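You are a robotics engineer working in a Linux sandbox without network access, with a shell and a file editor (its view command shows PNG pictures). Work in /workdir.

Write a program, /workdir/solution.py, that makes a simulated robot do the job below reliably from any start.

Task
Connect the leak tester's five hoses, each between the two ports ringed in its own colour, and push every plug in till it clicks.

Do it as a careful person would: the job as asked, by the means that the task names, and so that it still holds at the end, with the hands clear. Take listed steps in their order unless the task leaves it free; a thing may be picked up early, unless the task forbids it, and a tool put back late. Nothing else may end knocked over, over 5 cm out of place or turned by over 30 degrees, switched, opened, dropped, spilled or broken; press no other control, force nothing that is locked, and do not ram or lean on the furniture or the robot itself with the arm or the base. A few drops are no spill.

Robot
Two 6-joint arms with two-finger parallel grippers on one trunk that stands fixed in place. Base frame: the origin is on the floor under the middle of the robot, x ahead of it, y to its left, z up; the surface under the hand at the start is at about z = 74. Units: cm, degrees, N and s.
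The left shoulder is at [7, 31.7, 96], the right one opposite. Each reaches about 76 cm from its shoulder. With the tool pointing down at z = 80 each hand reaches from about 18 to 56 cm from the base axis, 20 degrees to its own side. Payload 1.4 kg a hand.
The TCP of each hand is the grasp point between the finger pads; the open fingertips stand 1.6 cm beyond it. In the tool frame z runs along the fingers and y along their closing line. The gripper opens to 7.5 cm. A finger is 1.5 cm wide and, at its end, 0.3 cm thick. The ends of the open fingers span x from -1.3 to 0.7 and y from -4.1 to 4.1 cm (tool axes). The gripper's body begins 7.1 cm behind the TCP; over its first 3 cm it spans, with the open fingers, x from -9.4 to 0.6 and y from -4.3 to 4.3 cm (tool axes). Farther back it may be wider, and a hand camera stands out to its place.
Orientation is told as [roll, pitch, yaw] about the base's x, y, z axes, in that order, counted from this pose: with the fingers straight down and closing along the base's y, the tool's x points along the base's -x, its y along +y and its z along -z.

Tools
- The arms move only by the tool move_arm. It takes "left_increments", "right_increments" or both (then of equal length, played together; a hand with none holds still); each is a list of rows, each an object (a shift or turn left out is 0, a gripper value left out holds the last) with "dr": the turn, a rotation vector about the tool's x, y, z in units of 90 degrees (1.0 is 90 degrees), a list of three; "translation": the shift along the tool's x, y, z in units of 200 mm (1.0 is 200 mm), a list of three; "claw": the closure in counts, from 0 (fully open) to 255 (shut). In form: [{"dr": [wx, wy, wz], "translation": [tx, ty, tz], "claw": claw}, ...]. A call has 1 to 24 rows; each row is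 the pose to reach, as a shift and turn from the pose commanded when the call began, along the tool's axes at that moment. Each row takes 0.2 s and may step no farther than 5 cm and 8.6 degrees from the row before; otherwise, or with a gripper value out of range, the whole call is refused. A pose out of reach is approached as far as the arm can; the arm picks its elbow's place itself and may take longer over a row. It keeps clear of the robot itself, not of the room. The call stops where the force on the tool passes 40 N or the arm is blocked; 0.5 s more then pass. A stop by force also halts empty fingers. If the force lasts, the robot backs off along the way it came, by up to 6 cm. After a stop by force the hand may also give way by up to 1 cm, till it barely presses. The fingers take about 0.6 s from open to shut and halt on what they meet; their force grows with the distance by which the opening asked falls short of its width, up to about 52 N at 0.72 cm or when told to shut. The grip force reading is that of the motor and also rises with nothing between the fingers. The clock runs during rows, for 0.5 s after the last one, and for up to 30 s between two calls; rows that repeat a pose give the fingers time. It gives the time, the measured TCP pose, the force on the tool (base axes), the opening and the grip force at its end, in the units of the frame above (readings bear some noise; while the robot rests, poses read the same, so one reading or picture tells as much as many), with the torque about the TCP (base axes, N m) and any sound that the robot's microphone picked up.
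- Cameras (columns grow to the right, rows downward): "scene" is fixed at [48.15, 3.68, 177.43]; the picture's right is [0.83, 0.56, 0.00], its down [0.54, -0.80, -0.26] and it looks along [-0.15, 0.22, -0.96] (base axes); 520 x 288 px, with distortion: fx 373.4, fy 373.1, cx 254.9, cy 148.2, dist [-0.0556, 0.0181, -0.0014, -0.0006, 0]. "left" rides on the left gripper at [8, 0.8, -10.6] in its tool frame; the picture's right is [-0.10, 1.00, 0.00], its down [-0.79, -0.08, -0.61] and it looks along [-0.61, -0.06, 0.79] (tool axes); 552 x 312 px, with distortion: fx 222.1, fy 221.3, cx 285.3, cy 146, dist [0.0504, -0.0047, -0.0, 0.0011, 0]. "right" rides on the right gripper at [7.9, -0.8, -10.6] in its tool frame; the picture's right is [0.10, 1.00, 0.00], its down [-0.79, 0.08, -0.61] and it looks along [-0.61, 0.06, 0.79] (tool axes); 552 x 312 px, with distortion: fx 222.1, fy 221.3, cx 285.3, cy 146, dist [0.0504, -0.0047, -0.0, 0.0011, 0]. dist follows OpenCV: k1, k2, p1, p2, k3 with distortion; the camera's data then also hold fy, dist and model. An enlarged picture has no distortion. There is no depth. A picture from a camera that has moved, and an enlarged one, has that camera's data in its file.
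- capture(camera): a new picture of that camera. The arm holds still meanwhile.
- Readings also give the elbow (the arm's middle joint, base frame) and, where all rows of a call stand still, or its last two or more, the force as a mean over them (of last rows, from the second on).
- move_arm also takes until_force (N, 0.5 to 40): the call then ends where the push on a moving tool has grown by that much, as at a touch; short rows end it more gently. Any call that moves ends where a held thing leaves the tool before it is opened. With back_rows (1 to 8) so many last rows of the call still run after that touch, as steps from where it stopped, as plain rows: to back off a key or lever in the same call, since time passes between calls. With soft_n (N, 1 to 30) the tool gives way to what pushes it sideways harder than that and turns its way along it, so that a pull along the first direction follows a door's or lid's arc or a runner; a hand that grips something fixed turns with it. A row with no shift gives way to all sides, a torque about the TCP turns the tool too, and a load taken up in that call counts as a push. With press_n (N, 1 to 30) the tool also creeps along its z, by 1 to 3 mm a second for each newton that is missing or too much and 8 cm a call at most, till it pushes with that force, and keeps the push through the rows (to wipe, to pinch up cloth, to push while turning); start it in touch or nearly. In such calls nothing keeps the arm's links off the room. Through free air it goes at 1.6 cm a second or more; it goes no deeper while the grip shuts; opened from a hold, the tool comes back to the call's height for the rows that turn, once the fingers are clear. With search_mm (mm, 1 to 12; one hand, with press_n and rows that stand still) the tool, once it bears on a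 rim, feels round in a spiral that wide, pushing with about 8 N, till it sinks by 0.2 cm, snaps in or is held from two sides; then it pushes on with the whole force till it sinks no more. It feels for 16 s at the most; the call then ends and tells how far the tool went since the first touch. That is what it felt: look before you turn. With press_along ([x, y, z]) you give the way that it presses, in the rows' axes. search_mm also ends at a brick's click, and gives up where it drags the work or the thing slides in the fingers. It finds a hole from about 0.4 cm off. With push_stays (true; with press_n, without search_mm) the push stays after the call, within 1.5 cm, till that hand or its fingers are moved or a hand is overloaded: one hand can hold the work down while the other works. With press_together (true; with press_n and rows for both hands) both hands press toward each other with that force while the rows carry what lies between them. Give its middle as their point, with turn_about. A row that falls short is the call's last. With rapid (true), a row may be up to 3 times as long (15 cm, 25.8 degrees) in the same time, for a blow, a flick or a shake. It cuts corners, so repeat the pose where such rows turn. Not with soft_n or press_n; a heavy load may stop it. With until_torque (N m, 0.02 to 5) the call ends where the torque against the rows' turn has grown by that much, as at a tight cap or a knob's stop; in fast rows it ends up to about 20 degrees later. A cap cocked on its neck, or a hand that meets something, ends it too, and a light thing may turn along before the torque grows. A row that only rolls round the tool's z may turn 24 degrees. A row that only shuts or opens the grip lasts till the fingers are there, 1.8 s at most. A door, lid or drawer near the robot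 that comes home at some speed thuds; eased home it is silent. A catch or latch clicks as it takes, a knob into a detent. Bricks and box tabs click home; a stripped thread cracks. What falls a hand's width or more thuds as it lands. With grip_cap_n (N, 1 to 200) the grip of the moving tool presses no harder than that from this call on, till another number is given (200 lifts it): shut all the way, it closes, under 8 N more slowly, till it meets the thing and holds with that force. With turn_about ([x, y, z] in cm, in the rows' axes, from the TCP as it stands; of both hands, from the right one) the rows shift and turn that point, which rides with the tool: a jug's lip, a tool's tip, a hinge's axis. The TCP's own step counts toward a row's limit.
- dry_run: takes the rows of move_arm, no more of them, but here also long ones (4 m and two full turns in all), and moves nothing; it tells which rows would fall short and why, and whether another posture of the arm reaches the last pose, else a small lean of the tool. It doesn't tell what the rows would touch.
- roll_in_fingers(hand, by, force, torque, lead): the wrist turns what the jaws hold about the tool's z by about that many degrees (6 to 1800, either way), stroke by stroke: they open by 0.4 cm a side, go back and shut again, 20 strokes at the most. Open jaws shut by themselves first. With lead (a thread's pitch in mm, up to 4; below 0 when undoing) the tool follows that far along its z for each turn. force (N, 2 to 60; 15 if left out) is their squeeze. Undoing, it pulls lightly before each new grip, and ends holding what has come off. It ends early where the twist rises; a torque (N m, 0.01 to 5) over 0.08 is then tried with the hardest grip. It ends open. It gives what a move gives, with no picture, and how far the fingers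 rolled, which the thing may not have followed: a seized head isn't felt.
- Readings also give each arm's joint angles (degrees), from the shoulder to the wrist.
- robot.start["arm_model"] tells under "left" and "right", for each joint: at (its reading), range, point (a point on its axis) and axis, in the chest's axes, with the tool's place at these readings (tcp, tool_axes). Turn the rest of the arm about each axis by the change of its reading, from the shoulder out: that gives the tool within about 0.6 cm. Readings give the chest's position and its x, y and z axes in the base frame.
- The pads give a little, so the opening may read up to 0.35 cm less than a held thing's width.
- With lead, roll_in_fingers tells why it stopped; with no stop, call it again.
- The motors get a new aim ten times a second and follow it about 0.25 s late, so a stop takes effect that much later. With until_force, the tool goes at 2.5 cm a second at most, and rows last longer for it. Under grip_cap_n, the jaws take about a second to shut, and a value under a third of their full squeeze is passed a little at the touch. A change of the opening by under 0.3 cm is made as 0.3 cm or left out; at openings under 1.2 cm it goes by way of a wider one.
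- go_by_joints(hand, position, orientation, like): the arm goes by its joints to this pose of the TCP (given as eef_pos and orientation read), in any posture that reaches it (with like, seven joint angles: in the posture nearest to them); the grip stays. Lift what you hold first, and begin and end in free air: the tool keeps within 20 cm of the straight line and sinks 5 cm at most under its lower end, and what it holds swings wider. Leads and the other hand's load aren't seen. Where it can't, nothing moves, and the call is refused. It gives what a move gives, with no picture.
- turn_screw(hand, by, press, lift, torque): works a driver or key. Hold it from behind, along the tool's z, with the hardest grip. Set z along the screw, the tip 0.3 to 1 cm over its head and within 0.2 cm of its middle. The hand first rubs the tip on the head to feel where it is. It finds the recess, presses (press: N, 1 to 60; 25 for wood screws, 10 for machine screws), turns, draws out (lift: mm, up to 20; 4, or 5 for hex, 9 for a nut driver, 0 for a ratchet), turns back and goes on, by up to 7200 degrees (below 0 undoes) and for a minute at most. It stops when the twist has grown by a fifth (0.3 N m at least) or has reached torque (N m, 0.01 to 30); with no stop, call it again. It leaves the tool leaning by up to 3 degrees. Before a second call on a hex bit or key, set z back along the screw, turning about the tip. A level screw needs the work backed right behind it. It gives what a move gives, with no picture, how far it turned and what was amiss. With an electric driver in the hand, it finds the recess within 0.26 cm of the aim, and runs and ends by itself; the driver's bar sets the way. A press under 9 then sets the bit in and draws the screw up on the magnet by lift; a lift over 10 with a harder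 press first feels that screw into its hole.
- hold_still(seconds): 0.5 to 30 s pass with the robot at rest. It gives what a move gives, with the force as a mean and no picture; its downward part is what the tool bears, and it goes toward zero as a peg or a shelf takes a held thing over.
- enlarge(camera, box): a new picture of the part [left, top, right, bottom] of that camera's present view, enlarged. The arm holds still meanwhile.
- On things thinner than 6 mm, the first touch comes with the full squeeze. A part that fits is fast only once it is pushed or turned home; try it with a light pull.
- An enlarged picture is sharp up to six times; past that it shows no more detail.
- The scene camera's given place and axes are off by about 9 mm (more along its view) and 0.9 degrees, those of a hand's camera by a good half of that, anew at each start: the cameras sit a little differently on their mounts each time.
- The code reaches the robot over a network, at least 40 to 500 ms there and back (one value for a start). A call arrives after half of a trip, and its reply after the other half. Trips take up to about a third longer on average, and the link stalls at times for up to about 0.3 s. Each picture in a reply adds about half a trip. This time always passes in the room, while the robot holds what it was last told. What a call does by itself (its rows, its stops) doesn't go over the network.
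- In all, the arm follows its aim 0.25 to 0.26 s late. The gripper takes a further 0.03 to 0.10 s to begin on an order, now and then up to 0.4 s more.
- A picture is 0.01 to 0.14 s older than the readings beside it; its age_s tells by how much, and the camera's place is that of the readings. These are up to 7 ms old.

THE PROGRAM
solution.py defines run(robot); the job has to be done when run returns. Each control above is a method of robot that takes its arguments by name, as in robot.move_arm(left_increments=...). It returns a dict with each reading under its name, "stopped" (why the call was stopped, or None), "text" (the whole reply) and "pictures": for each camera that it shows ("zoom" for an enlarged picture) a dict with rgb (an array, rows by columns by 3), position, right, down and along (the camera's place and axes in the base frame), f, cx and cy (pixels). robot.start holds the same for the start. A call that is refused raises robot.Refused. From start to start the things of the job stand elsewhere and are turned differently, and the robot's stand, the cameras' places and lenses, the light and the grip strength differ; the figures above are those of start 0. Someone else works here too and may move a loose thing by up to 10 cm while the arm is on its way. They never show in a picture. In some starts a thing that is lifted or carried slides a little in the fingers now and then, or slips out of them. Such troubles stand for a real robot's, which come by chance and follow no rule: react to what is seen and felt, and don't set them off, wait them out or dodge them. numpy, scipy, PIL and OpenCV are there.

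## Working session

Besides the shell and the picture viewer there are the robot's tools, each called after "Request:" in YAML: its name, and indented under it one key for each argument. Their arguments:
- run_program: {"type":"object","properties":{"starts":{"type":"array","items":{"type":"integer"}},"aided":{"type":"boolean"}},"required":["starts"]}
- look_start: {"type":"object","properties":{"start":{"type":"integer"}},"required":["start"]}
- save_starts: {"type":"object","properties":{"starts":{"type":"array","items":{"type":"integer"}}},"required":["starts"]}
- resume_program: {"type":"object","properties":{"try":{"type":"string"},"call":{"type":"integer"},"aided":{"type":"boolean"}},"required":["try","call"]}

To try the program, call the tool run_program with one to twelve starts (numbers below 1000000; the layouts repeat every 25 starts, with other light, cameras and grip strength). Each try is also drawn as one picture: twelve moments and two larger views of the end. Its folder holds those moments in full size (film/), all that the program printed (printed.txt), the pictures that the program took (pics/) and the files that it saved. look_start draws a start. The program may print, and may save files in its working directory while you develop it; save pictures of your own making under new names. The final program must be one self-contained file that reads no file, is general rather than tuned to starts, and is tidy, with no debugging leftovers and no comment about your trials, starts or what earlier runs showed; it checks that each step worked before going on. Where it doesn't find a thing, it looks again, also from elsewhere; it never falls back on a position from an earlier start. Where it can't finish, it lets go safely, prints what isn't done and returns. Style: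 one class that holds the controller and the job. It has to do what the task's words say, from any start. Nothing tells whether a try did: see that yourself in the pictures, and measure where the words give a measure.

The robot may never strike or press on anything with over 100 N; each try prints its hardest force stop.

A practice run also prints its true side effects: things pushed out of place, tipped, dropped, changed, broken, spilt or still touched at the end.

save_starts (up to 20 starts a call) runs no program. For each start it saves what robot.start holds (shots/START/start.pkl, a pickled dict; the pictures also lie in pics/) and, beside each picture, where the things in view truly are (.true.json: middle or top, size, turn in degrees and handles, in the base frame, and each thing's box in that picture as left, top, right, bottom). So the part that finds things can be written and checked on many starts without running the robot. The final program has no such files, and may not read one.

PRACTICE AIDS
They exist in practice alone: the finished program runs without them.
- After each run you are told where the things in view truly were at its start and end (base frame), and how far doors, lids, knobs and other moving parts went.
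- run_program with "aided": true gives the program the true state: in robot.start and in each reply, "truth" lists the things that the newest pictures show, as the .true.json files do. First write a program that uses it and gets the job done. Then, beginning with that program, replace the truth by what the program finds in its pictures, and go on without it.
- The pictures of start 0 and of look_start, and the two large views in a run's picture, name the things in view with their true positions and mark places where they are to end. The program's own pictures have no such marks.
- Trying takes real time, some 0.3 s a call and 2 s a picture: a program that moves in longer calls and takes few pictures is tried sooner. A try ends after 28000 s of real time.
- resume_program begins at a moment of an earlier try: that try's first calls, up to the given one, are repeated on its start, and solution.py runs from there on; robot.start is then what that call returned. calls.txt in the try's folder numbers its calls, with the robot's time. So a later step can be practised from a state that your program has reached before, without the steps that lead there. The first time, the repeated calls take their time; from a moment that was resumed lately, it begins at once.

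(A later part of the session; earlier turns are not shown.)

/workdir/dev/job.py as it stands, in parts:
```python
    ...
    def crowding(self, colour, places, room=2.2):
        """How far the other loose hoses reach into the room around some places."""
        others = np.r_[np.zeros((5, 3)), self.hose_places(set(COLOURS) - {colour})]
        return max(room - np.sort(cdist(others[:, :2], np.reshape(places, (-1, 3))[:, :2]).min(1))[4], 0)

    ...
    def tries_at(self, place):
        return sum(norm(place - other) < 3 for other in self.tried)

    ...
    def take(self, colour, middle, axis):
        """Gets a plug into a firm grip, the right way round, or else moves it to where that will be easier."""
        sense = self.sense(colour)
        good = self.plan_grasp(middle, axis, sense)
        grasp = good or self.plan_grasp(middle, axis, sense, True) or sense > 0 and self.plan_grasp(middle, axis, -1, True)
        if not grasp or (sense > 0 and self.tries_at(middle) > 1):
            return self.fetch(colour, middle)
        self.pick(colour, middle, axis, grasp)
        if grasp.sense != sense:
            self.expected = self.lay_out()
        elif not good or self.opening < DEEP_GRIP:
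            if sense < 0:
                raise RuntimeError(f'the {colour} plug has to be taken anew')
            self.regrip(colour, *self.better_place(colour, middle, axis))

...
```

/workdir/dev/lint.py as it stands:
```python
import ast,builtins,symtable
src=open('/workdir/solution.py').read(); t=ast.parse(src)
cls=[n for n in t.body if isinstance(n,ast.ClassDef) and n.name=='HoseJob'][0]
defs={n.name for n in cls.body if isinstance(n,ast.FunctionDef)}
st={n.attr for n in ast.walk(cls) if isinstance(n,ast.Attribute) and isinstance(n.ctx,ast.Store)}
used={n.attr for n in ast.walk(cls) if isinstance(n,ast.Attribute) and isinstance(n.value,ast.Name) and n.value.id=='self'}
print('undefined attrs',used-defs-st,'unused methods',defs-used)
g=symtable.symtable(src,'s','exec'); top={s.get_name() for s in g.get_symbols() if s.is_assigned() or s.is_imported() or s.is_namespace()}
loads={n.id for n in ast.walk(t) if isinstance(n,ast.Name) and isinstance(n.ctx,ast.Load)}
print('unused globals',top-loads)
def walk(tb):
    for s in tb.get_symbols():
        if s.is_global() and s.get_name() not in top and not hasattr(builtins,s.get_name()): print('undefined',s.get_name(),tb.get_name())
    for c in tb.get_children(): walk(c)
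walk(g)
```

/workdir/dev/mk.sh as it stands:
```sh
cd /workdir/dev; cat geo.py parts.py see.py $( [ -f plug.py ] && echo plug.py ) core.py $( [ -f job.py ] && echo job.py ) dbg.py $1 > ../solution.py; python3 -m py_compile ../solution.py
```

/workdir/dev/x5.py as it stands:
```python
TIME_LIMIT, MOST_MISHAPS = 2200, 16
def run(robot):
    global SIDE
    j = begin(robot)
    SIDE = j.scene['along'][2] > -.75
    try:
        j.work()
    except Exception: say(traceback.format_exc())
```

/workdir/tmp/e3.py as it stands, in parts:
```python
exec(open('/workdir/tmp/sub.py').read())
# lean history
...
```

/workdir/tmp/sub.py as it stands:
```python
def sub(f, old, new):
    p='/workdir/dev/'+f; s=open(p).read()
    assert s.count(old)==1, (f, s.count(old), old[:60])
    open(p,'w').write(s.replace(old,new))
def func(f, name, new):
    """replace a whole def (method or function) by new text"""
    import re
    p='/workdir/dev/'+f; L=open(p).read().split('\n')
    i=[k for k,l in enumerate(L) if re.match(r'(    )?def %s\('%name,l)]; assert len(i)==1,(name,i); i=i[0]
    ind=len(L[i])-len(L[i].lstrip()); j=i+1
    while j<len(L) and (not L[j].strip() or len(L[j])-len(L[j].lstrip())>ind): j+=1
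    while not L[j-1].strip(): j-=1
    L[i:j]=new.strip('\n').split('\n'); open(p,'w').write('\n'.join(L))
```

```bash
cd /workdir; cp -r dev dev_bak12; cat > tmp/e4.py <<'EOF'
exec(open('/workdir/tmp/sub.py').read())
sub('job.py', "if not grasp or (sense > 0 and self.tries_at(middle) > 1):", "if not grasp or (sense > 0 and self.tries_at(middle) + (self.crowding(colour, middle) > .75) > 1):")
EOF
python3 tmp/e4.py; sh dev/mk.sh x5.py; python3 dev/lint.py; cat dev/core.py
```

```text
undefined attrs {'mark', 'side_view', 'seen', 'trace', 'keep'} unused methods {'work', '__init__'}
unused globals {'run', 'time'}


class HoseJob:
    """Drives one arm, sees through its camera and does the job."""

    def __init__(self, robot):
        self.robot = robot
        self.reply = robot.start
        self.side = None
        self.tester = self.home = self.wall = None
        self.arranged = False
        self.ports = {}
        self.table = NOMINAL_TABLE
        self.gains = np.ones(3, np.float32)
        self.seated = set()
        self.heard = set()
        self.colour, self.held, self.trust, self.off_pad = None, None, 0, 0.
        self.leans, self.clutter, self.tried = [], [], []
        self.setbacks = self.pivots = self.restarts = 0
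        self.expected = None

    # ------------------------------------------------------------- the arm

    def use_arm(self, side):
        self.side = side
        self.arm = make_arm(self.robot.start['arm_model'][side], np.array(self.robot.start['chest position']))
        self.offsets, self.mount = np.zeros(6), np.zeros(6)
        self.sag, self.travel_sense = np.zeros(6), np.zeros(6)
        self.claw = 0
        picture = self.robot.start['pictures'][side]
        self.lens = self.in_tool_axes(picture, self.robot.start)
        self.take_reply(self.reply)
        self.reset_command()

    def read_pose(self, reply):
        angles = reply[self.side + '_orientation']
        return np.array(reply[self.side + '_eef_pos']), Rotation.from_euler('xyz', angles, degrees=True).as_matrix() @ TOOL_DOWN

    def take_reply(self, reply):
        """Keeps a reply's readings: q as read, p and R as they truly are."""
        self.reply = reply
        self.q = inverse(self.arm, *self.read_pose(reply))
        self.p, self.R = forward(self.arm, self.q + self.offsets)[:2]
        self.opening = reply[self.side + '_opening']
        for sound in re.findall('snap|pop', ' '.join(re.findall('^heard.*', reply.get('text', ''), re.M))):
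            self.heard = self.heard - {'snap'} | {sound}

    def reset_command(self):
        """Makes the commanded pose known again: the arm is sent to where it is."""
        self.command = self.read_pose(self.reply)
        self.sag = np.zeros(6)
        try:
            self.take_reply(self.robot.go_by_joints(
                hand=self.side, position=list(self.reply[self.side + '_eef_pos']),
                orientation=list(self.reply[self.side + '_orientation']), like=list(self.reply[self.side + '_joint angles'])))
        except self.robot.Refused as error:  #dbg
            say('reset refused', error)  #dbg
        except self.robot.Refused:
            pass

    def joints_for(self, p, R):
        return inverse(self.arm, p, R) - self.offsets

    def path(self, start, goal):
        """Joint readings at short steps to a goal: on a straight line where the joints allow it."""
        first, last = forward(self.arm, start)[0], forward(self.arm, goal)[0]
        shares = np.linspace(0, 1, int(max(norm(last - first) / 2, np.abs(goal - start).max() / 5)) + 2)[1:]
        by_joints = [start + (goal - start) * share for share in shares]
        straight = [inverse(self.arm, first + (last - first) * share, forward(self.arm, q)[1]) for share, q in zip(shares, by_joints)]
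        least = min(joint_margin(self.arm, start), joint_margin(self.arm, goal), 3) - .5
        return straight if all(joint_margin(self.arm, q) > least for q in straight) else by_joints

    def drive(self, *goals, step=4., **options):
        """Commands joint readings one after the other and eases to a halt; a stop is an error."""
        path = [inverse(self.arm, *self.command)]
        for goal in goals:
            path += self.path(path[-1], within_limits(self.arm, goal))
        poses = [forward(self.arm, q)[:2] for q in path]
        spans = [max(norm(b[0] - a[0]) / step, norm(to_vector(a[1].T @ b[1])) / min(7.5, 2 + 2 * step), np.abs(q - before).max() / 8, 1e-6)
                 for a, b, before, q in zip(poses, poses[1:], path, path[1:])]
        along = np.r_[0, np.cumsum(spans)]
        to_go = np.cumsum(np.r_[0, .2, .45, .7, np.ones(int(along[-1]))])
        stations = along[-1] - to_go[to_go < along[-1]][::-1]
        poses = [forward(self.arm, q)[:2] for q in np.transpose([np.interp(stations, along, joint) for joint in np.transpose(path)])]
        while poses:
            batch, poses = poses[:24], poses[24:]
            rows, self.command = self.rows_to(batch), batch[-1]
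            if not self.move(rows, **options):
                return

    def rows_to(self, poses):
        p, R = self.command
        return [dict(dr=list(to_vector(R.T @ b) / 90), translation=list(R.T @ (a - p) / 20), claw=self.claw) for a, b in poses]

    def fell_short(self, reply):
        return any(line.startswith(f'{self.side} hand ') and 'short' in line for line in reply['text'].splitlines())

    def can_press(self, p, R, force):
        """Whether the robot lets the hand come down to a pose and press on with a force."""
        goal, above = self.joints_for(p, R), self.joints_for(p + 10 * UP, R)
        stops = [(self.q + above) / 2, above, goal, goal + self.give_way(goal, -force * UP, p)]
        rows = self.rows_to([forward(self.arm, q)[:2] for q in stops])
        return not self.fell_short(self.robot.dry_run(**{self.side + '_increments': rows}))

    def move(self, rows, **options):
        """Plays rows; tells whether the arm could follow all of them."""
        self.take_reply(self.robot.move_arm(**{self.side + '_increments': rows}, **options))
        self.trace('move')  #dbg
        reason, short = self.reply['stopped'], self.fell_short(self.reply)
        if reason or short:
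            self.reset_command()
        if reason:
            raise RuntimeError(f'the arm stopped: {reason}')
        return not short

    def pause(self, seconds=.5):
        self.take_reply(self.robot.hold_still(seconds=seconds))

    def give_way(self, q, force, point):
        """How far the soft joints give when the tool presses with a force at a point."""
        _, _, axes, points = forward(self.arm, q + self.offsets)
        return np.degrees(np.cross(axes, (point - points) / 100) @ force / JOINT_STIFFNESS)

    def go(self, p, R, via=(), step=4., push=None, **options):
        """One move to a true pose, with the joints' friction, sag and give allowed for.

        push is a force to press with and its point.
        """
        if norm(p - self.p) > 6:
            self.sag = np.zeros(6)
        goal = self.joints_for(p, R)
        stops = [self.joints_for(*pose) for pose in via]
        error = goal - (stops[-1] if stops else self.q)
        self.travel_sense = np.where(np.abs(error) > .12, np.sign(error), .8 * self.travel_sense)
        lead = self.sag + (0 if push is None else self.give_way(goal, *push))
        self.drive(*[q + lead for q in stops], goal + lead + self.travel_sense * JOINT_FRICTION, step=step, **options)
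        say('  . err', self.robot.n, push is not None, *np.r_[goal - self.q, self.travel_sense, self.sag, self.q].round(2))  #dbg
        return goal - self.q

    def settle(self, p, R, tolerance=.15, tries=5, point=PAD, via=(), step=4.):
        """Moves through free air until a point of the tool is where it should be; gives up if it is held back."""
        def miss():
            return self.p + self.R @ point - p - R @ point

        before = np.zeros(3)
        for _ in range(tries):
            error = self.go(p, R, via, step)
            via = ()
            if norm(miss()) > 1.5:
                self.pause()
                error = self.joints_for(p, R) - self.q
            if norm(miss()) < tolerance:
                return True
            if norm(miss()) > 2.5:
                self.reset_command()
            elif norm(miss()) > .4 and norm(miss() - before) < .15 * norm(before):
                say('held back', miss())  #dbg
                break
            else:
                self.sag = self.sag + .55 * error * min(.8 / norm(miss()), 1) * (np.abs(error) > .12)
            before = miss()
        if norm(miss()) > .5:
            self.sag = np.zeros(6)
        return False

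    def set_grip(self, opening, force=200):
        self.claw = claw_for(opening)
        self.move([dict(claw=self.claw)], grip_cap_n=force)

    # ------------------------------------------------------------ the room

    def on_tester(self, local):
        origin, yaw = self.tester
        return origin + np.asarray(local, float) @ turn(UP, yaw).T

    def tester_local(self, points):
        origin, yaw = self.tester
        return (points - origin) @ turn(UP, yaw)

    def port(self, key):
        return self.on_tester(PORTS[key])

    def open_ports(self, colour):
        return [self.ports[row, colour] for row in (BLOCKS, MANIFOLD) if self.ports[row, colour] not in self.seated]

    def unfinished(self):
        return [colour for colour in COLOURS if self.open_ports(colour)]

    def begun(self):
        """Colours of the hoses that have one end seated."""
        return [colour for colour in COLOURS if self.seated and len(self.open_ports(colour)) == 1]

    def own_side(self):
        """The side of the tester that the arm stands on: 1 or -1."""
        return np.sign(self.arm.points[0][1])

    def lane(self, colour):
        return PORTS[self.ports[BLOCKS, colour]][1]

    def hose_side(self, colour):
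        """The side of a hose's manifold port that its block stands on: 1 or -1."""
        lane = PORTS[self.ports[MANIFOLD, colour]][1]
        return np.sign(self.lane(colour) - lane) or (1 if lane < 0 else -1)

    def clearance(self, points, margin=.3, hoses=False):
        """Height of each point over the table, the wall, the shelf, the tester, its seated plugs and, if asked, their arches."""
        floor = np.maximum(self.table, tops(SHELF_BOX, points, 1.5))
        if self.tester:
            boxes = [(x - .7, x + .7, y - .7, y + .7, z + 4) for x, y, z in (PORTS[key] for key in self.seated)]
            if hoses and self.seated:
                lanes = [PORTS[key][1] for key in self.seated]
                boxes.append((-1, 8.5, min(lanes), max(lanes), ARCH_TOP))
                boxes += [(7.5, 26, self.lane(colour) - 2, self.lane(colour) + 2, ARCH_TOP) for colour in self.begun()]
            floor = np.maximum(floor, self.tester[0][2] + tops(np.array(list(TESTER_BOXES) + boxes), self.tester_local(points), margin))
        if self.wall:
            floor[(points - self.wall[0]) @ self.wall[1] > -.8] = np.inf
        return points[:, 2] - floor

    def reachable(self, p, R, margin=3.):
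        """Whether the joints allow a pose, with the camera clear of the arm's own base."""
        return joint_margin(self.arm, self.joints_for(p, R)) > margin and self.radius(p + R @ self.lens.origin) > BASE_ROOM

    def radius(self, p):
        """Distance from the arm's base to a point, seen from above."""
        return norm((p - self.arm.points[0])[:2])

    def outward(self, p):
        """Heading from the arm's base to a point."""
        return bearing(p - self.arm.points[0])

    def raised(self, p, R, height):
        """The nearest pose within reach that has the pads at a height or above."""
        pad = p + R @ PAD
        away = level(self.outward(pad))
        for drop, back, lean in sorted(product((0, 3, 6, 10), (0, 3, 6, 10, 15), (0, 10, 20, 30)), key=lambda c: c[0] * 3 + c[1] + c[2] / 4):
            axes = turn(cross(away, UP), lean) @ R
            place = pad + UP * max(height - drop - pad[2], 0) - away * back - axes @ PAD
            if self.reachable(place, axes):
                return place, axes
        return p, R

    def travel(self, p, R, height=None, step=4., tolerance=2.5):
        """Goes up, across and down to a pose; over standing hoses it goes higher."""
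        if height is None:
            height = self.table + 11
            if self.begun() or (self.seated and min(self.tester_local(np.array([self.p, p]))[:, 0]) < 18):
                height = self.table + 23
        via = [self.raised(self.p, self.R, height), self.raised(p, R, height)]
        return self.settle(p, R, tolerance, 4, via=via, step=step)

    # ---------------------------------------------------------- the camera

    def in_tool_axes(self, picture, reply):
        p, R = self.read_pose(reply)
        return SimpleNamespace(rgb=picture['rgb'].astype(np.float32), f=picture['f'], centre=np.array([picture['cx'], picture['cy']]),
                               origin=R.T @ (picture['position'] - p),
                               axes=R.T @ orthonormal([picture['right'], picture['down'], picture['along']]))

    def placed(self, shot, p, R, mount=None):
        """The view of a picture that was taken with the tool at a true pose."""
        mount = self.mount if mount is None else mount
        return SimpleNamespace(rgb=shot.rgb, f=shot.f, centre=shot.centre, shot=shot,
                               origin=p + R @ (shot.origin + mount[:3]), axes=R @ from_vector(mount[3:]) @ shot.axes)

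    def look(self, target=None, width=None):
        """A picture without distortion, taken at rest: all of the view, or so many cm of it around a point."""
        size = np.array(self.lens.rgb.shape[1::-1])
        half, middle = size / 2, size / 2
        if target is not None:
            view = self.placed(self.lens, self.p, self.R)
            depth = (target - view.origin) @ view.axes[:, 2]
            half = half * np.clip(view.f * width / depth / size[0], 1 / 6, 1)
            middle = np.clip(project(view, target), half, size - half)
        box = [int(round(v)) for v in np.r_[middle - half, middle + half]]
        for _ in range(4):
            picture = self.robot.enlarge(camera=self.side, box=box)
            self.seen(picture)  #dbg
            shot = self.in_tool_axes(picture['pictures']['zoom'], self.reply)
            if norm(shot.origin - self.lens.origin) < .4 and norm(to_vector(shot.axes @ self.lens.axes.T)) < .3:
                break
            say('  . drift', shot.origin - self.lens.origin, to_vector(shot.axes @ self.lens.axes.T))  #dbg
            self.pause()
        shot.origin, shot.axes, shot.rgb = self.lens.origin, self.lens.axes, shot.rgb * self.gains
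        return self.placed(shot, self.p, self.R)

    def balance(self, view):
        """Sets the white balance by a view that shows mostly the table."""
        white = np.median(view.rgb.reshape(-1, 3), 0) / self.gains * WHITE_OVER_TABLE
        gains = np.float32(white.min() / white)
        view.rgb, self.gains = view.rgb * gains / self.gains, gains

    def viewpoint(self, target, wishes, room=3.):
        """The first wished pose (heading, tilt, roll, distance) that can show a point above the fingers."""
        for heading, tilt, roll, distance in wishes:
            R = attitude(heading, tilt, roll)
            p = target - R @ (self.lens.origin + distance * SIGHT)
            points = p + hand_points(self.opening) @ R.T
            if self.reachable(p, R) and self.clearance(points, 2, True).min() > room:
                return p, R
        return None

    # ---------------------------------------------------------- the tester

    def rest_pose(self, swung=50):
        """High up, to the arm's own side."""
        heading = swung * np.sign(self.arm.points[0][1])
        R = attitude(heading + 180, -10)
        return np.r_[self.arm.points[0][:2] + 24 * level(heading)[:2], self.table + 30], R

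    def search_tester(self, swung):
        """Looks for the tester with this arm's camera, and turns towards any rings on its side."""
        base = self.arm.points[0]
        heading = swung * np.sign(base[1])
        pose = np.r_[base[:2] + 20 * level(heading)[:2], self.table + 23], attitude(heading + 180, 10)
        for shift, tilts in ((0, (10, 20, 30)), (-3, (20, 30, 10)), (2, (0, 10, 20)), (0, ())):
            self.travel(*pose)
            rings = [ring for ring in find_rings(self.look()) if abs(ring[1][2] - self.table - PORT_HEIGHT) < 5]
            found = fit_tester(rings)
            say('search', self.side, swung, len(rings), found and found[:2])  #dbg
            if found:
                self.tester, self.ports = found[:2], found[2]
                return True
            if len(rings) < 2 or np.mean([place[1] for _, place in rings]) / base[1] < .3:
                break
            middle = np.mean([place for _, place in rings], 0) + [shift, 0, 0]
            pose = self.viewpoint(middle, [(180, t, 0, d) for d in (29, 26, 23, 20) for t in tilts], 9) or pose
        return False

    def find_tester(self):
        """Picks the arm that has the tester in front of it and parks the other."""
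        for side in ('left', 'right'):
            self.use_arm(side)
            self.travel(*self.rest_pose(), height=self.table + 28)
        for swung, side in product((0, -25, 25), ('left', 'right')):
            self.use_arm(side)
            if self.search_tester(swung):
                return
            self.travel(*self.rest_pose(), height=self.table + 28)
        raise RuntimeError('the tester was not found')

    def match_rings(self, rings, within):
        """Pairs seen rings with ports, by colour and by the shift that suits most of them."""
        pairs = [(self.ports[row, colour], place) for colour, place in rings for row in (MANIFOLD, BLOCKS)
                 if (row, colour) in self.ports and abs(place[2] - self.tester[0][2]) < 4]
        shifts = [(place - self.on_tester(PORTS[key]))[:2] for key, place in pairs]
        groups = [[pair for pair, other in zip(pairs, shifts) if norm(other - shift) < 2.5] for shift in shifts if norm(shift) < within]
        return max(groups, key=len, default=[])

    def calibrate(self):
        """Finds the joints' offsets, the camera's true seat and the tester's pose from views of the rings."""
        sightings = []
        wishes = [(180, 15, 0), (180, 35, 0), (150, 20, 22), (110, 20, 0), (110, 0, -20), (150, 5, -20), (180, 0, 0),
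                  (210, 5, 20), (250, 0, 20), (250, 20, 0), (210, 20, -22)]
        for heading, tilt, roll in wishes:
            pose = self.viewpoint(self.on_tester([3.75, 0, 0]), [(heading, tilt + more, roll, d) for more in (0, 10, -10) for d in (25, 21)])
            if pose:
                self.settle(*pose, 2.5, 1, via=[self.raised(*pose, self.table + 14)])
                view = self.look()
                pairs = self.match_rings(find_rings(view), 6)
                say('calib', heading, tilt, roll, len(pairs))  #dbg
                if len(pairs) >= 3:
                    sightings.append((self.q, view.shot, [PORTS[key] for key, _ in pairs], project(view, np.array([p for _, p in pairs]))))
        if len(sightings) < 4:
            raise RuntimeError('too few views of the rings to calibrate the arm')
        origin = np.r_[self.tester[0][:2], self.table + PORT_HEIGHT]
        spread = np.array([.01, .6, .6, 2, 2, 2] + [.45, .25, .8] + [.5] * 3 + [9, 9, .3, 9])

        def misses(x):
            values, found = x * spread, [x]
            for q, shot, ports, pixels in sightings:
                view = self.placed(shot, *forward(self.arm, q + values[:6])[:2], values[6:12])
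                places = origin + values[12:15] + np.array(ports) @ turn(UP, self.tester[1] + values[15]).T
                found.append((project(view, places) - pixels).ravel() / (.008 * shot.f))
            return np.concatenate(found)

        fit = least_squares(misses, np.zeros(16), loss='soft_l1', f_scale=2)
        values = fit.x * spread
        self.offsets, self.mount = values[:6], values[6:12]
        self.tester = origin + values[12:15], self.tester[1] + values[15]
        self.table = self.tester[0][2] - PORT_HEIGHT
        self.p, self.R = forward(self.arm, self.q + self.offsets)[:2]
        say('calibrated', values[:12], self.tester, 'rms', np.std(fit.fun[16:]))  #dbg
```

Request:
run_program:
  starts: [136,145,139,127,128,129,131,132,137,140,144,146]
  aided: true

```text
start 136: the program ran to its end; ended at 1487 s after 1066 calls; force stops 0; side effects: leak hose white is still touched; picture: runs/040_start136/film.png
truly, at the start (base frame, cm): blue hose middle [60.0, -6.2, 74.4]; blue plug middle [60.0, 10.1, 74.7], turned 0.0 degrees; blue plug middle [60.0, -22.5, 74.7], turned 180.0 degrees; red hose middle [63.4, -5.3, 74.4]; red plug middle [63.1, 11.0, 74.7], turned 2.0 degrees; red plug middle [63.7, -21.6, 74.7], turned -179.0 degrees; white hose middle [71.8, -9.6, 74.4]; white plug middle [71.9, 6.7, 74.7], turned 0.0 degrees; white plug middle [71.8, -25.9, 74.7], turned 176.0 degrees; green hose middle [56.3, -45.3, 74.4]; green plug middle [60.8, -29.7, 74.7], turned -15.0 degrees; green plug middle [51.8, -61.0, 74.7], turned 164.0 degrees; yellow hose middle [60.7, -53.3, 74.4]; yellow plug middle [65.3, -37.6, 74.7], turned -16.0 degrees; yellow plug middle [56.0, -68.9, 74.7], turned 163.0 degrees; plunger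 middle [50.8, 37.3, 80.7], turned -50.0 degrees
truly, at the end (base frame, cm): blue hose middle [33.7, -38.2, 88.9]; blue plug middle [30.3, -34.7, 79.7], turned -142.0 degrees; blue plug middle [37.9, -41.6, 80.7], turned -167.0 degrees; red hose middle [34.8, -16.3, 88.8]; red plug middle [29.8, -13.7, 79.7], turned -113.0 degrees; red plug middle [37.4, -20.6, 80.7], turned -168.0 degrees; white hose middle [17.0, -42.4, 109.7]; white plug middle [20.2, -38.0, 100.8], turned -159.0 degrees; white plug middle [14.4, -46.2, 100.8], turned -75.0 degrees; green hose middle [31.8, -20.2, 85.4]; green plug middle [37.3, -13.5, 80.7], turned 8.0 degrees; green plug middle [30.1, -27.8, 79.7], turned -65.0 degrees; yellow hose middle [35.7, -27.4, 87.8]; yellow plug middle [37.7, -34.6, 80.7], turned -7.0 degrees; yellow plug middle [30.0, -20.8, 79.7], turned 70.0 degrees; leak tester middle [39.1, -29.3, 76.8], turned -89.0 degrees
Setback: a plug has been pulled out
Setback: the white plug has moved
Setback: the arm stopped: stopped in row 1 (right hand): the held thing left the tool; the commanded pose is now the measured one
Setback: the white hose is out of reach
Setback: the white hose is out of reach
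Setback: the white hose is out of reach
Setback: the white hose is out of reach
Setback: the white hose is out of reach
Setback: the white hose is out of reach
Setback: the white hose is out of reach
Setback: the white hose is out of reach
Setback: the white hose is out of reach
Setback: the white hose is out of reach
Setback: the white hose is out of reach
Setback: the white hose is out of reach
Setback: the white hose is out of reach
Not done: the white plug at the block, the white plug at the manifold

start 145: the program ran to its end; ended at 1345 s after 920 calls; force stops 0; side effects: none; picture: runs/040_start145/film.png
truly, at the start (base frame, cm): blue hose middle [55.0, -8.6, 74.4]; blue plug middle [55.4, 7.7, 74.7], turned -1.0 degrees; blue plug middle [54.6, -24.9, 74.7], turned 178.0 degrees; red hose middle [62.8, -6.6, 74.4]; red plug middle [63.6, 9.7, 74.7], turned -3.0 degrees; red plug middle [61.9, -22.8, 74.7], turned 177.0 degrees; white hose middle [75.8, -16.7, 74.4]; white plug middle [74.0, -0.5, 74.7], turned 7.0 degrees; white plug middle [77.7, -32.9, 74.7], turned -178.0 degrees; green hose middle [57.3, -51.9, 74.4]; green plug middle [58.7, -35.7, 74.7], turned -4.0 degrees; green plug middle [55.8, -68.1, 74.7], turned 171.0 degrees; yellow hose middle [62.5, -50.7, 74.4]; yellow plug middle [64.4, -34.5, 74.7], turned -7.0 degrees; plunger middle [50.8, 37.3, 80.7], turned -50.0 degrees; plunger middle [50.8, 42.3, 80.7], turned -70.0 degrees
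truly, at the end (base frame, cm): blue hose middle [27.2, -38.9, 84.9]; blue plug middle [26.9, -33.6, 79.7], turned -132.0 degrees; blue plug middle [34.4, -40.5, 80.7], turned -166.0 degrees; red hose middle [32.2, -15.8, 88.5]; red plug middle [26.7, -12.6, 79.7], turned -92.0 degrees; red plug middle [34.2, -19.5, 80.7], turned 107.0 degrees; white hose middle [29.0, -33.1, 87.3]; white plug middle [34.3, -26.5, 80.7], turned 54.0 degrees; white plug middle [27.0, -40.6, 79.7], turned 90.0 degrees; green hose middle [30.7, -19.1, 87.4]; green plug middle [34.2, -12.5, 80.7], turned -13.0 degrees; green plug middle [26.8, -26.6, 79.7], turned -44.0 degrees; yellow hose middle [28.4, -27.1, 84.5]; yellow plug middle [34.4, -33.5, 80.7], turned -48.0 degrees; yellow plug middle [26.7, -19.6, 79.7], turned 46.0 degrees; leak tester middle [35.8, -28.3, 76.8], turned -89.0 degrees
Setback: a plug has been pulled out
Setback: the white plug is out of reach
Setback: the white plug has moved
Setback: the white plug is out of reach
Setback: the red plug has moved
Setback: the red ring is not where it was
All ten plugs have clicked home.

start 139: the program ran to its end; ended at 934 s after 602 calls; force stops 0; side effects: none; picture: runs/040_start139/film.png
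truly, at the start (base frame, cm): blue hose middle [58.5, 49.7, 74.4]; blue plug middle [57.9, 65.9, 74.7], turned 3.0 degrees; blue plug middle [59.1, 33.4, 74.7], turned -178.0 degrees; red hose middle [65.4, 39.8, 74.4]; red plug middle [62.4, 55.8, 74.7], turned 11.0 degrees; red plug middle [68.4, 23.8, 74.7], turned -170.0 degrees; white hose middle [71.2, 48.1, 74.4]; white plug middle [68.3, 64.1, 74.7], turned 11.0 degrees; white plug middle [74.1, 32.0, 74.7], turned -174.0 degrees; green hose middle [57.3, 9.5, 74.4]; green plug middle [56.4, 25.8, 74.7], turned 4.0 degrees; green plug middle [58.3, -6.8, 74.7], turned 179.0 degrees; yellow hose middle [60.0, 2.5, 74.4]; yellow plug middle [58.9, 18.7, 74.7], turned 4.0 degrees; yellow plug middle [60.9, -13.8, 74.7], turned -177.0 degrees; hand nut middle [45.8, -29.2, 90.9], turned -90.0 degrees
truly, at the end (base frame, cm): blue hose middle [30.2, 27.5, 87.8]; blue plug middle [27.9, 30.1, 79.7], turned -160.0 degrees; red hose middle [30.2, 47.3, 88.7]; red plug middle [27.8, 51.0, 79.7], turned -139.0 degrees; red plug middle [35.3, 44.0, 80.7], turned -169.0 degrees; white hose middle [31.8, 29.7, 88.2]; white plug middle [27.8, 23.1, 79.7], turned 160.0 degrees; white plug middle [35.3, 37.1, 80.7], turned 169.0 degrees; green hose middle [29.6, 44.7, 85.5]; green plug middle [35.3, 51.1, 80.7], turned -13.0 degrees; green plug middle [27.8, 37.0, 79.7], turned -44.0 degrees; yellow hose middle [32.2, 37.0, 86.8]; yellow plug middle [35.3, 30.0, 80.7], turned -9.0 degrees; yellow plug middle [27.8, 44.0, 79.7], turned 24.0 degrees; leak tester middle [36.8, 35.3, 76.8], turned -90.0 degrees; hand nut middle [45.8, -29.2, 90.9], turned -90.0 degrees
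Setback: the arm stopped: stopped in row 1 (left hand): the held thing left the tool; the commanded pose is now the measured one
Setback: the white plug was missed
All ten plugs have clicked home.

start 127: the program ran to its end; ended at 1497 s after 881 calls; force stops 0; side effects: none; picture: runs/040_start127/film.png
truly, at the start (base frame, cm): blue hose middle [51.1, 45.2, 74.4]; blue plug middle [51.8, 61.5, 74.7], turned 178.0 degrees; blue plug middle [50.6, 28.9, 74.7], turned -1.0 degrees; red hose middle [67.5, 36.1, 74.7]; red plug middle [69.6, 52.3, 74.7], turned -13.0 degrees; red plug middle [66.6, 19.8, 74.7], turned -179.0 degrees; white hose middle [67.7, 47.8, 74.4]; white plug middle [61.8, 63.1, 74.7], turned 19.0 degrees; white plug middle [73.5, 32.6, 74.7], turned -159.0 degrees; green hose middle [57.2, 23.4, 74.4]; green plug middle [54.6, 39.5, 74.7], turned 4.0 degrees; green plug middle [61.8, 7.8, 74.7], turned -159.0 degrees; yellow hose middle [61.9, 14.9, 74.4]; yellow plug middle [56.8, 30.4, 74.7], turned -162.0 degrees; yellow plug middle [67.6, -0.4, 74.7], turned 20.0 degrees; hand nut middle [40.8, -29.2, 90.9], turned -90.0 degrees
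truly, at the end (base frame, cm): blue hose middle [26.6, 22.9, 85.2]; blue plug middle [26.2, 28.5, 79.7], turned -135.0 degrees; blue plug middle [33.7, 21.5, 80.7], turned -167.0 degrees; red hose middle [80.9, 39.0, 74.4]; red plug middle [78.2, 55.0, 74.7], turned 26.0 degrees; red plug middle [81.9, 22.7, 74.7], turned 5.0 degrees; white hose middle [31.6, 28.3, 87.9]; white plug middle [33.7, 35.5, 80.7], turned -41.0 degrees; white plug middle [26.2, 21.6, 79.7], turned 2.0 degrees; green hose middle [27.5, 43.3, 84.9]; green plug middle [33.7, 49.5, 80.7], turned 10.0 degrees; green plug middle [26.2, 35.5, 79.7], turned -67.0 degrees; yellow hose middle [31.2, 35.7, 88.0]; yellow plug middle [33.7, 28.5, 80.7], turned -10.0 degrees; yellow plug middle [26.2, 42.5, 79.7], turned 45.0 degrees; hand nut middle [40.8, -29.2, 90.9], turned -90.0 degrees
Setback: the arm stopped: stopped in row 5 (left hand): the held thing left the tool; the commanded pose is now the measured one
Setback: the red hose is out of reach
Setback: the red hose is out of reach
Setback: the red hose is out of reach
Setback: the red hose is out of reach
Setback: the red hose is out of reach
Setback: the red hose is out of reach
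Setback: the red hose is out of reach
Setback: the red hose is out of reach
Setback: the red hose is out of reach
Setback: the red hose is out of reach
Setback: the red hose is out of reach
Setback: the red hose is out of reach
Setback: the red hose is out of reach
Setback: the red hose is out of reach
Setback: the red hose is out of reach
Not done: the red plug at the block, the red plug at the manifold

start 128: the program ran to its end; ended at 788 s after 565 calls; force stops 0; side effects: none; picture: runs/040_start128/film.png
truly, at the start (base frame, cm): blue hose middle [50.0, 53.8, 74.4]; blue plug middle [50.0, 70.1, 74.7], turned 1.0 degrees; blue plug middle [50.0, 37.5, 74.7], turned 179.0 degrees; red hose middle [58.1, 47.7, 74.6]; red plug middle [51.7, 62.7, 74.7], turned 18.0 degrees; red plug middle [66.5, 33.8, 74.7], turned -142.0 degrees; white hose middle [60.5, 50.3, 74.4]; white plug middle [61.3, 66.6, 74.7], turned -178.0 degrees; white plug middle [58.3, 34.2, 74.7], turned -11.0 degrees; green hose middle [50.8, 11.8, 74.4]; green plug middle [51.7, 28.1, 74.7], turned -3.0 degrees; green plug middle [49.9, -4.4, 74.7], turned 173.0 degrees; yellow hose middle [54.7, 14.0, 74.4]; yellow plug middle [55.4, 30.3, 74.7], turned -2.0 degrees; yellow plug middle [53.9, -2.3, 74.7], turned 177.0 degrees; leak tester middle [33.8, 35.5, 76.8], turned -96.0 degrees
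truly, at the end (base frame, cm): blue hose middle [23.8, 25.9, 84.7]; blue plug middle [24.3, 31.3, 79.7], turned -142.0 degrees; blue plug middle [30.9, 23.5, 80.7], turned 163.0 degrees; red hose middle [31.5, 48.8, 88.6]; red plug middle [26.6, 52.2, 79.7], turned -121.0 degrees; red plug middle [33.3, 44.4, 80.7], turned -176.0 degrees; white hose middle [29.6, 30.6, 87.8]; white plug middle [23.5, 24.4, 79.7], turned 108.0 degrees; white plug middle [32.5, 37.5, 80.7], turned -176.0 degrees; green hose middle [27.4, 45.7, 85.4]; green plug middle [34.1, 51.4, 80.7], turned 4.0 degrees; green plug middle [25.0, 38.2, 79.7], turned -73.0 degrees; yellow hose middle [29.4, 37.7, 88.3]; yellow plug middle [31.7, 30.5, 80.8], turned -13.0 degrees; yellow plug middle [25.9, 45.2, 79.7], turned 41.0 degrees; hand nut middle [35.8, -24.2, 90.9], turned -90.0 degrees
All ten plugs have clicked home.

start 129: the program ran to its end; ended at 847 s after 559 calls; force stops 0; side effects: none; picture: runs/040_start129/film.png
truly, at the start (base frame, cm): blue hose middle [47.4, 54.6, 74.4]; blue plug middle [45.6, 70.8, 74.7], turned 7.0 degrees; blue plug middle [49.2, 38.4, 74.7], turned -174.0 degrees; red hose middle [64.7, 41.0, 74.4]; red plug middle [64.7, 57.2, 74.7], turned -6.0 degrees; red plug middle [68.9, 25.6, 74.7], turned -153.0 degrees; white hose middle [62.3, 52.0, 74.6]; white plug middle [60.0, 68.1, 74.7], turned -173.0 degrees; white plug middle [65.6, 36.0, 74.7], turned 0.0 degrees; green hose middle [61.4, 22.3, 74.4]; green plug middle [60.7, 38.6, 74.7], turned -178.0 degrees; green plug middle [62.5, 6.0, 74.7], turned 3.0 degrees; yellow hose middle [58.0, 13.1, 74.4]; yellow plug middle [57.3, 29.4, 74.7], turned 3.0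 degrees; yellow plug middle [58.6, -3.2, 74.7], turned -178.0 degrees; leak tester middle [33.0, 33.0, 76.8], turned -89.0 degrees
truly, at the end (base frame, cm): blue hose middle [24.4, 22.4, 84.5]; blue plug middle [24.1, 27.7, 79.8], turned -136.0 degrees; blue plug middle [31.8, 20.8, 80.7], turned 171.0 degrees; red hose middle [29.2, 46.0, 88.6]; red plug middle [23.7, 48.7, 79.7], turned -136.0 degrees; red plug middle [31.3, 41.8, 80.7], turned -168.0 degrees; white hose middle [29.4, 27.6, 87.8]; white plug middle [24.2, 20.7, 79.7], turned 138.0 degrees; white plug middle [31.5, 34.8, 80.7], turned 170.0 degrees; green hose middle [28.9, 41.7, 86.3]; green plug middle [31.2, 48.8, 80.7], turned 11.0 degrees; green plug middle [24.0, 34.6, 79.7], turned -43.0 degrees; yellow hose middle [25.2, 34.2, 85.4]; yellow plug middle [31.6, 27.8, 80.7], turned -8.0 degrees; yellow plug middle [23.8, 41.7, 79.7], turned 45.0 degrees; hand nut middle [35.8, -24.2, 90.9], turned -90.0 degrees
Setback: the white plug was missed
All ten plugs have clicked home.

start 131: the program ran to its end; ended at 971 s after 550 calls; force stops 0; side effects: none; picture: runs/040_start131/film.png
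truly, at the start (base frame, cm): blue hose middle [48.8, 54.0, 74.4]; blue plug middle [47.6, 70.2, 74.7], turned 4.0 degrees; blue plug middle [49.9, 37.7, 74.7], turned -177.0 degrees; red hose middle [61.2, 43.5, 74.7]; red plug middle [52.7, 57.4, 74.7], turned 25.0 degrees; red plug middle [71.5, 30.9, 74.7], turned -134.0 degrees; white hose middle [45.3, 47.6, 74.4]; white plug middle [44.3, 63.9, 74.7], turned 4.0 degrees; white plug middle [46.2, 31.3, 74.7], turned 179.0 degrees; green hose middle [45.4, 7.0, 74.4]; green plug middle [46.2, 23.3, 74.7], turned -2.0 degrees; green plug middle [44.6, -9.3, 74.7], turned 173.0 degrees; yellow hose middle [64.7, 28.8, 74.4]; yellow plug middle [67.4, 44.8, 74.7], turned 165.0 degrees; yellow plug middle [64.8, 12.6, 74.7], turned 5.0 degrees; worn segment middle [29.8, -12.2, 75.4], turned -55.0 degrees
truly, at the end (base frame, cm): blue hose middle [22.2, 29.1, 84.7]; blue plug middle [21.9, 34.4, 79.7], turned -110.0 degrees; blue plug middle [29.2, 27.3, 80.8], turned 180.0 degrees; red hose middle [23.8, 49.9, 87.7]; red plug middle [29.6, 48.2, 80.7], turned 146.0 degrees; red plug middle [22.3, 55.3, 79.8], turned -137.0 degrees; white hose middle [26.4, 34.0, 88.2]; white plug middle [21.8, 27.4, 79.7], turned 179.0 degrees; white plug middle [29.5, 41.3, 80.7], turned -173.0 degrees; green hose middle [27.0, 47.9, 86.0]; green plug middle [29.9, 55.3, 80.7], turned -13.0 degrees; green plug middle [22.0, 41.4, 79.7], turned -69.0 degrees; yellow hose middle [27.3, 41.4, 88.0]; yellow plug middle [29.4, 34.3, 80.7], turned -28.0 degrees; yellow plug middle [22.2, 48.4, 79.8], turned 66.0 degrees; leak tester middle [31.0, 39.4, 76.8], turned -91.0 degrees
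Setback: the arm stopped: stopped in row 9 (left hand): the held thing left the tool; the commanded pose is now the measured one
All ten plugs have clicked home.

start 132: the program ran to its end; ended at 1358 s after 851 calls; force stops 0; side effects: none; picture: runs/040_start132/film.png
truly, at the start (base frame, cm): blue hose middle [58.9, 42.7, 74.4]; blue plug middle [58.8, 59.0, 74.7], turned 1.0 degrees; blue plug middle [58.9, 26.4, 74.7], turned 179.0 degrees; red hose middle [52.3, 51.0, 74.4]; red plug middle [51.3, 67.3, 74.7], turned 4.0 degrees; red plug middle [53.1, 34.7, 74.7], turned -177.0 degrees; white hose middle [64.5, 43.9, 74.4]; white plug middle [63.0, 60.1, 74.7], turned 6.0 degrees; white plug middle [65.9, 27.6, 74.7], turned -179.0 degrees; green hose middle [50.3, 7.0, 74.4]; green plug middle [49.4, 23.3, 74.7], turned 3.0 degrees; green plug middle [51.1, -9.3, 74.7], turned 179.0 degrees; yellow hose middle [56.4, 10.1, 74.4]; yellow plug middle [53.5, 26.2, 74.7], turned 10.0 degrees; yellow plug middle [59.2, -5.9, 74.7], turned -170.0 degrees; worn segment middle [29.8, -17.2, 75.4], turned -55.0 degrees
truly, at the end (base frame, cm): blue hose middle [30.8, 27.7, 88.0]; blue plug middle [25.6, 29.6, 79.7], turned 113.0 degrees; blue plug middle [33.4, 22.9, 80.7], turned -30.0 degrees; red hose middle [28.1, 47.6, 89.0]; red plug middle [24.7, 50.5, 79.7], turned -109.0 degrees; red plug middle [32.4, 43.9, 80.7], turned -173.0 degrees; white hose middle [76.5, 45.9, 74.4]; white plug middle [72.3, 61.5, 74.7], turned 23.0 degrees; white plug middle [77.2, 29.7, 74.7], turned 178.0 degrees; green hose middle [30.2, 43.5, 88.0]; green plug middle [32.1, 50.9, 80.7], turned -4.0 degrees; green plug middle [25.3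, 36.6, 79.7], turned -63.0 degrees; yellow hose middle [27.9, 36.1, 84.7]; yellow plug middle [33.1, 29.9, 80.7], turned -6.0 degrees; yellow plug middle [25.0, 43.5, 79.7], turned 46.0 degrees; hand nut middle [35.8, -29.2, 90.9], turned -90.0 degrees
Setback: the arm stopped: stopped in row 6 (left hand): the held thing left the tool; the commanded pose is now the measured one
Setback: the white hose is out of reach
Setback: the white hose is out of reach
Setback: the white plug was lost from sight
Setback: the white hose is out of reach
Setback: the white hose is out of reach
Setback: the white plug was lost from sight
Setback: the white hose is out of reach
Setback: the white plug was lost from sight
Setback: the white hose is out of reach
Setback: the white hose is out of reach
Setback: the white hose is out of reach
Setback: the white hose is out of reach
Setback: the white plug was lost from sight
Setback: the white hose is out of reach
Setback: the white plug was lost from sight
Not done: the white plug at the block, the white plug at the manifold

start 137: the program ran to its end; ended at 879 s after 581 calls; force stops 0; side effects: none; picture: runs/040_start137/film.png
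truly, at the start (base frame, cm): blue hose middle [50.0, 53.8, 74.4]; blue plug middle [50.0, 70.1, 74.7], turned 0.0 degrees; blue plug middle [50.0, 37.5, 74.7], turned 180.0 degrees; red hose middle [53.4, 52.6, 74.4]; red plug middle [53.4, 68.9, 74.7], turned 0.0 degrees; red plug middle [53.4, 36.3, 74.7], turned 180.0 degrees; white hose middle [62.1, 49.2, 74.4]; white plug middle [59.8, 65.4, 74.7], turned 9.0 degrees; white plug middle [64.5, 33.1, 74.7], turned -176.0 degrees; green hose middle [50.4, 14.5, 74.6]; green plug middle [49.7, 30.8, 74.7], turned 1.0 degrees; green plug middle [51.0, -1.8, 74.7], turned -175.0 degrees; yellow hose middle [48.5, 3.4, 74.4]; yellow plug middle [57.3, 17.0, 74.7], turned 141.0 degrees; yellow plug middle [42.2, -11.6, 74.7], turned -18.0 degrees; leak tester middle [34.7, 35.2, 76.8], turned -93.0 degrees
truly, at the end (base frame, cm): blue hose middle [25.4, 24.8, 85.5]; blue plug middle [25.4, 30.5, 79.7], turned -117.0 degrees; blue plug middle [32.5, 23.1, 80.7], turned 166.0 degrees; red hose middle [29.0, 48.1, 88.9]; red plug middle [26.5, 51.5, 79.7], turned -135.0 degrees; red plug middle [33.6, 44.1, 80.7], turned -174.0 degrees; white hose middle [30.8, 30.3, 87.7]; white plug middle [25.0, 23.6, 79.7], turned 111.0 degrees; white plug middle [33.3, 37.1, 80.7], turned -159.0 degrees; green hose middle [31.5, 43.7, 87.7]; green plug middle [25.8, 37.6, 79.7], turned 180.0 degrees; green plug middle [34.0, 51.1, 80.7], turned 143.0 degrees; yellow hose middle [31.0, 37.3, 86.3]; yellow plug middle [32.9, 30.1, 80.7], turned -12.0 degrees; yellow plug middle [26.2, 44.5, 79.7], turned 63.0 degrees; hand nut middle [35.8, -24.2, 90.9], turned -90.0 degrees
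Setback: the arm stopped: stopped in row 6 (left hand): the held thing left the tool; the commanded pose is now the measured one
All ten plugs have clicked home.

start 140: the program ran to its end; ended at 936 s after 658 calls; force stops 0; side effects: none; picture: runs/040_start140/film.png
truly, at the start (base frame, cm): blue hose middle [60.1, 41.1, 74.4]; blue plug middle [55.3, 56.7, 74.7], turned -153.0 degrees; blue plug middle [64.9, 25.5, 74.7], turned 17.0 degrees; red hose middle [56.5, 50.1, 74.4]; red plug middle [56.3, 66.4, 74.7], turned 1.0 degrees; red plug middle [56.6, 33.8, 74.7], turned 180.0 degrees; white hose middle [68.0, 45.8, 74.4]; white plug middle [65.3, 61.9, 74.7], turned 10.0 degrees; white plug middle [70.6, 29.7, 74.7], turned -175.0 degrees; green hose middle [60.3, 9.6, 74.4]; green plug middle [54.4, 24.8, 74.7], turned 26.0 degrees; green plug middle [66.5, -5.5, 74.7], turned -165.0 degrees; yellow hose middle [55.4, 0.6, 74.4]; yellow plug middle [60.1, 16.3, 74.7], turned 165.0 degrees; yellow plug middle [51.4, -15.2, 74.7], turned -14.0 degrees; hand nut middle [40.8, -29.2, 90.9], turned -90.0 degrees
truly, at the end (base frame, cm): blue hose middle [26.9, 21.9, 86.0]; blue plug middle [33.9, 21.1, 80.7], turned -6.0 degrees; blue plug middle [26.1, 27.7, 79.7], turned 50.0 degrees; red hose middle [31.5, 47.0, 87.5]; red plug middle [24.8, 48.7, 79.7], turned -109.0 degrees; red plug middle [32.7, 42.1, 80.7], turned -165.0 degrees; white hose middle [31.5, 28.4, 86.5]; white plug middle [26.5, 20.7, 79.7], turned 139.0 degrees; white plug middle [33.2, 35.2, 80.7], turned 171.0 degrees; green hose middle [30.9, 42.3, 86.7]; green plug middle [32.4, 49.1, 80.7], turned -8.0 degrees; green plug middle [25.7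, 34.7, 79.7], turned -41.0 degrees; yellow hose middle [31.0, 35.2, 87.8]; yellow plug middle [25.3, 41.7, 79.7], turned -134.0 degrees; yellow plug middle [33.5, 28.1, 80.7], turned -165.0 degrees; hand nut middle [40.8, -29.2, 90.9], turned -90.0 degrees
Setback: the green plug was missed
All ten plugs have clicked home.

start 144: the program ran to its end; ended at 905 s after 637 calls; force stops 0; side effects: none; picture: runs/040_start144/film.png
truly, at the start (base frame, cm): blue hose middle [56.9, 40.6, 74.5]; blue plug middle [54.4, 56.3, 74.7], turned 6.0 degrees; blue plug middle [54.7, 24.6, 74.7], turned 166.0 degrees; red hose middle [47.8, 49.9, 74.4]; red plug middle [47.9, 66.2, 74.7], turned 0.0 degrees; red plug middle [47.6, 33.6, 74.7], turned 179.0 degrees; white hose middle [58.4, 49.3, 74.5]; white plug middle [56.3, 64.9, 74.7], turned 176.0 degrees; white plug middle [66.7, 35.9, 74.7], turned 42.0 degrees; green hose middle [42.1, 15.2, 74.4]; green plug middle [42.8, 31.5, 74.7], turned -2.0 degrees; green plug middle [41.5, -1.1, 74.7], turned 174.0 degrees; yellow hose middle [60.7, 20.4, 74.4]; yellow plug middle [62.4, 36.6, 74.7], turned -6.0 degrees; yellow plug middle [59.0, 4.2, 74.7], turned 174.0 degrees; leak tester middle [27.3, 33.5, 76.8], turned -93.0 degrees
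truly, at the end (base frame, cm): blue hose middle [23.1, 22.3, 84.4]; blue plug middle [22.7, 27.7, 79.7], turned -112.0 degrees; blue plug middle [30.4, 20.8, 80.7], turned 171.0 degrees; red hose middle [27.3, 46.3, 88.7]; red plug middle [22.3, 48.7, 79.7], turned -69.0 degrees; red plug middle [29.9, 41.8, 80.7], turned -168.0 degrees; white hose middle [27.9, 27.5, 88.1]; white plug middle [30.1, 34.8, 80.7], turned -11.0 degrees; white plug middle [22.9, 20.7, 79.7], turned -66.0 degrees; green hose middle [23.6, 42.2, 84.9]; green plug middle [29.8, 48.8, 80.7], turned -35.0 degrees; green plug middle [22.6, 34.6, 79.8], turned -21.0 degrees; yellow hose middle [26.4, 35.2, 88.4]; yellow plug middle [30.2, 27.8, 80.8], turned -24.0 degrees; yellow plug middle [22.5, 41.7, 79.8], turned 106.0 degrees; hand nut middle [30.8, -29.2, 90.9], turned -90.0 degrees
Setback: the arm stopped: stopped in row 5 (left hand): the held thing left the tool; the commanded pose is now the measured one
All ten plugs have clicked home.

start 146: the program ran to its end; ended at 886 s after 649 calls; force stops 0; side effects: none; picture: runs/040_start146/film.png
truly, at the start (base frame, cm): blue hose middle [50.4, 52.1, 74.4]; blue plug middle [41.7, 65.9, 74.7], turned -146.0 degrees; blue plug middle [59.7, 38.7, 74.7], turned 38.0 degrees; red hose middle [48.7, 52.7, 74.5]; red plug middle [48.9, 69.0, 74.7], turned -179.0 degrees; red plug middle [48.7, 36.4, 74.7], turned 0.0 degrees; white hose middle [52.1, 53.9, 74.6]; white plug middle [51.7, 70.2, 74.7], turned 1.0 degrees; white plug middle [51.8, 37.6, 74.7], turned -174.0 degrees; green hose middle [50.6, 12.5, 74.4]; green plug middle [46.1, 28.1, 74.7], turned -164.0 degrees; green plug middle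 [55.3, -3.2, 74.7], turned 16.0 degrees; yellow hose middle [54.8, 15.0, 74.5]; yellow plug middle [60.3, 30.4, 74.7], turned -20.0 degrees; yellow plug middle [48.2, 0.1, 74.7], turned 156.0 degrees; worn segment middle [24.8, -12.2, 75.4], turned -55.0 degrees
truly, at the end (base frame, cm): blue hose middle [22.3, 25.5, 86.0]; blue plug middle [21.9, 31.0, 79.7], turned -113.0 degrees; blue plug middle [29.5, 24.0, 80.7], turned -168.0 degrees; red hose middle [28.8, 50.3, 86.3]; red plug middle [21.7, 52.0, 79.7], turned -114.0 degrees; red plug middle [29.3, 45.0, 80.7], turned 170.0 degrees; white hose middle [27.2, 30.9, 86.9]; white plug middle [22.0, 24.0, 79.7], turned 91.0 degrees; white plug middle [29.4, 38.1, 80.8], turned -171.0 degrees; green hose middle [27.4, 45.0, 86.8]; green plug middle [29.3, 52.1, 80.7], turned -12.0 degrees; green plug middle [21.9, 37.9, 79.7], turned -41.0 degrees; yellow hose middle [27.3, 38.2, 87.8]; yellow plug middle [21.8, 44.9, 79.7], turned -115.0 degrees; yellow plug middle [29.4, 31.0, 80.7], turned 170.0 degrees; end collar middle [30.8, -24.2, 88.9], turned -90.0 degrees
Setback: the green plug was missed
Setback: the green plug has moved
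Setback: the white plug does not stand up in the fingers
All ten plugs have clicked home.
```

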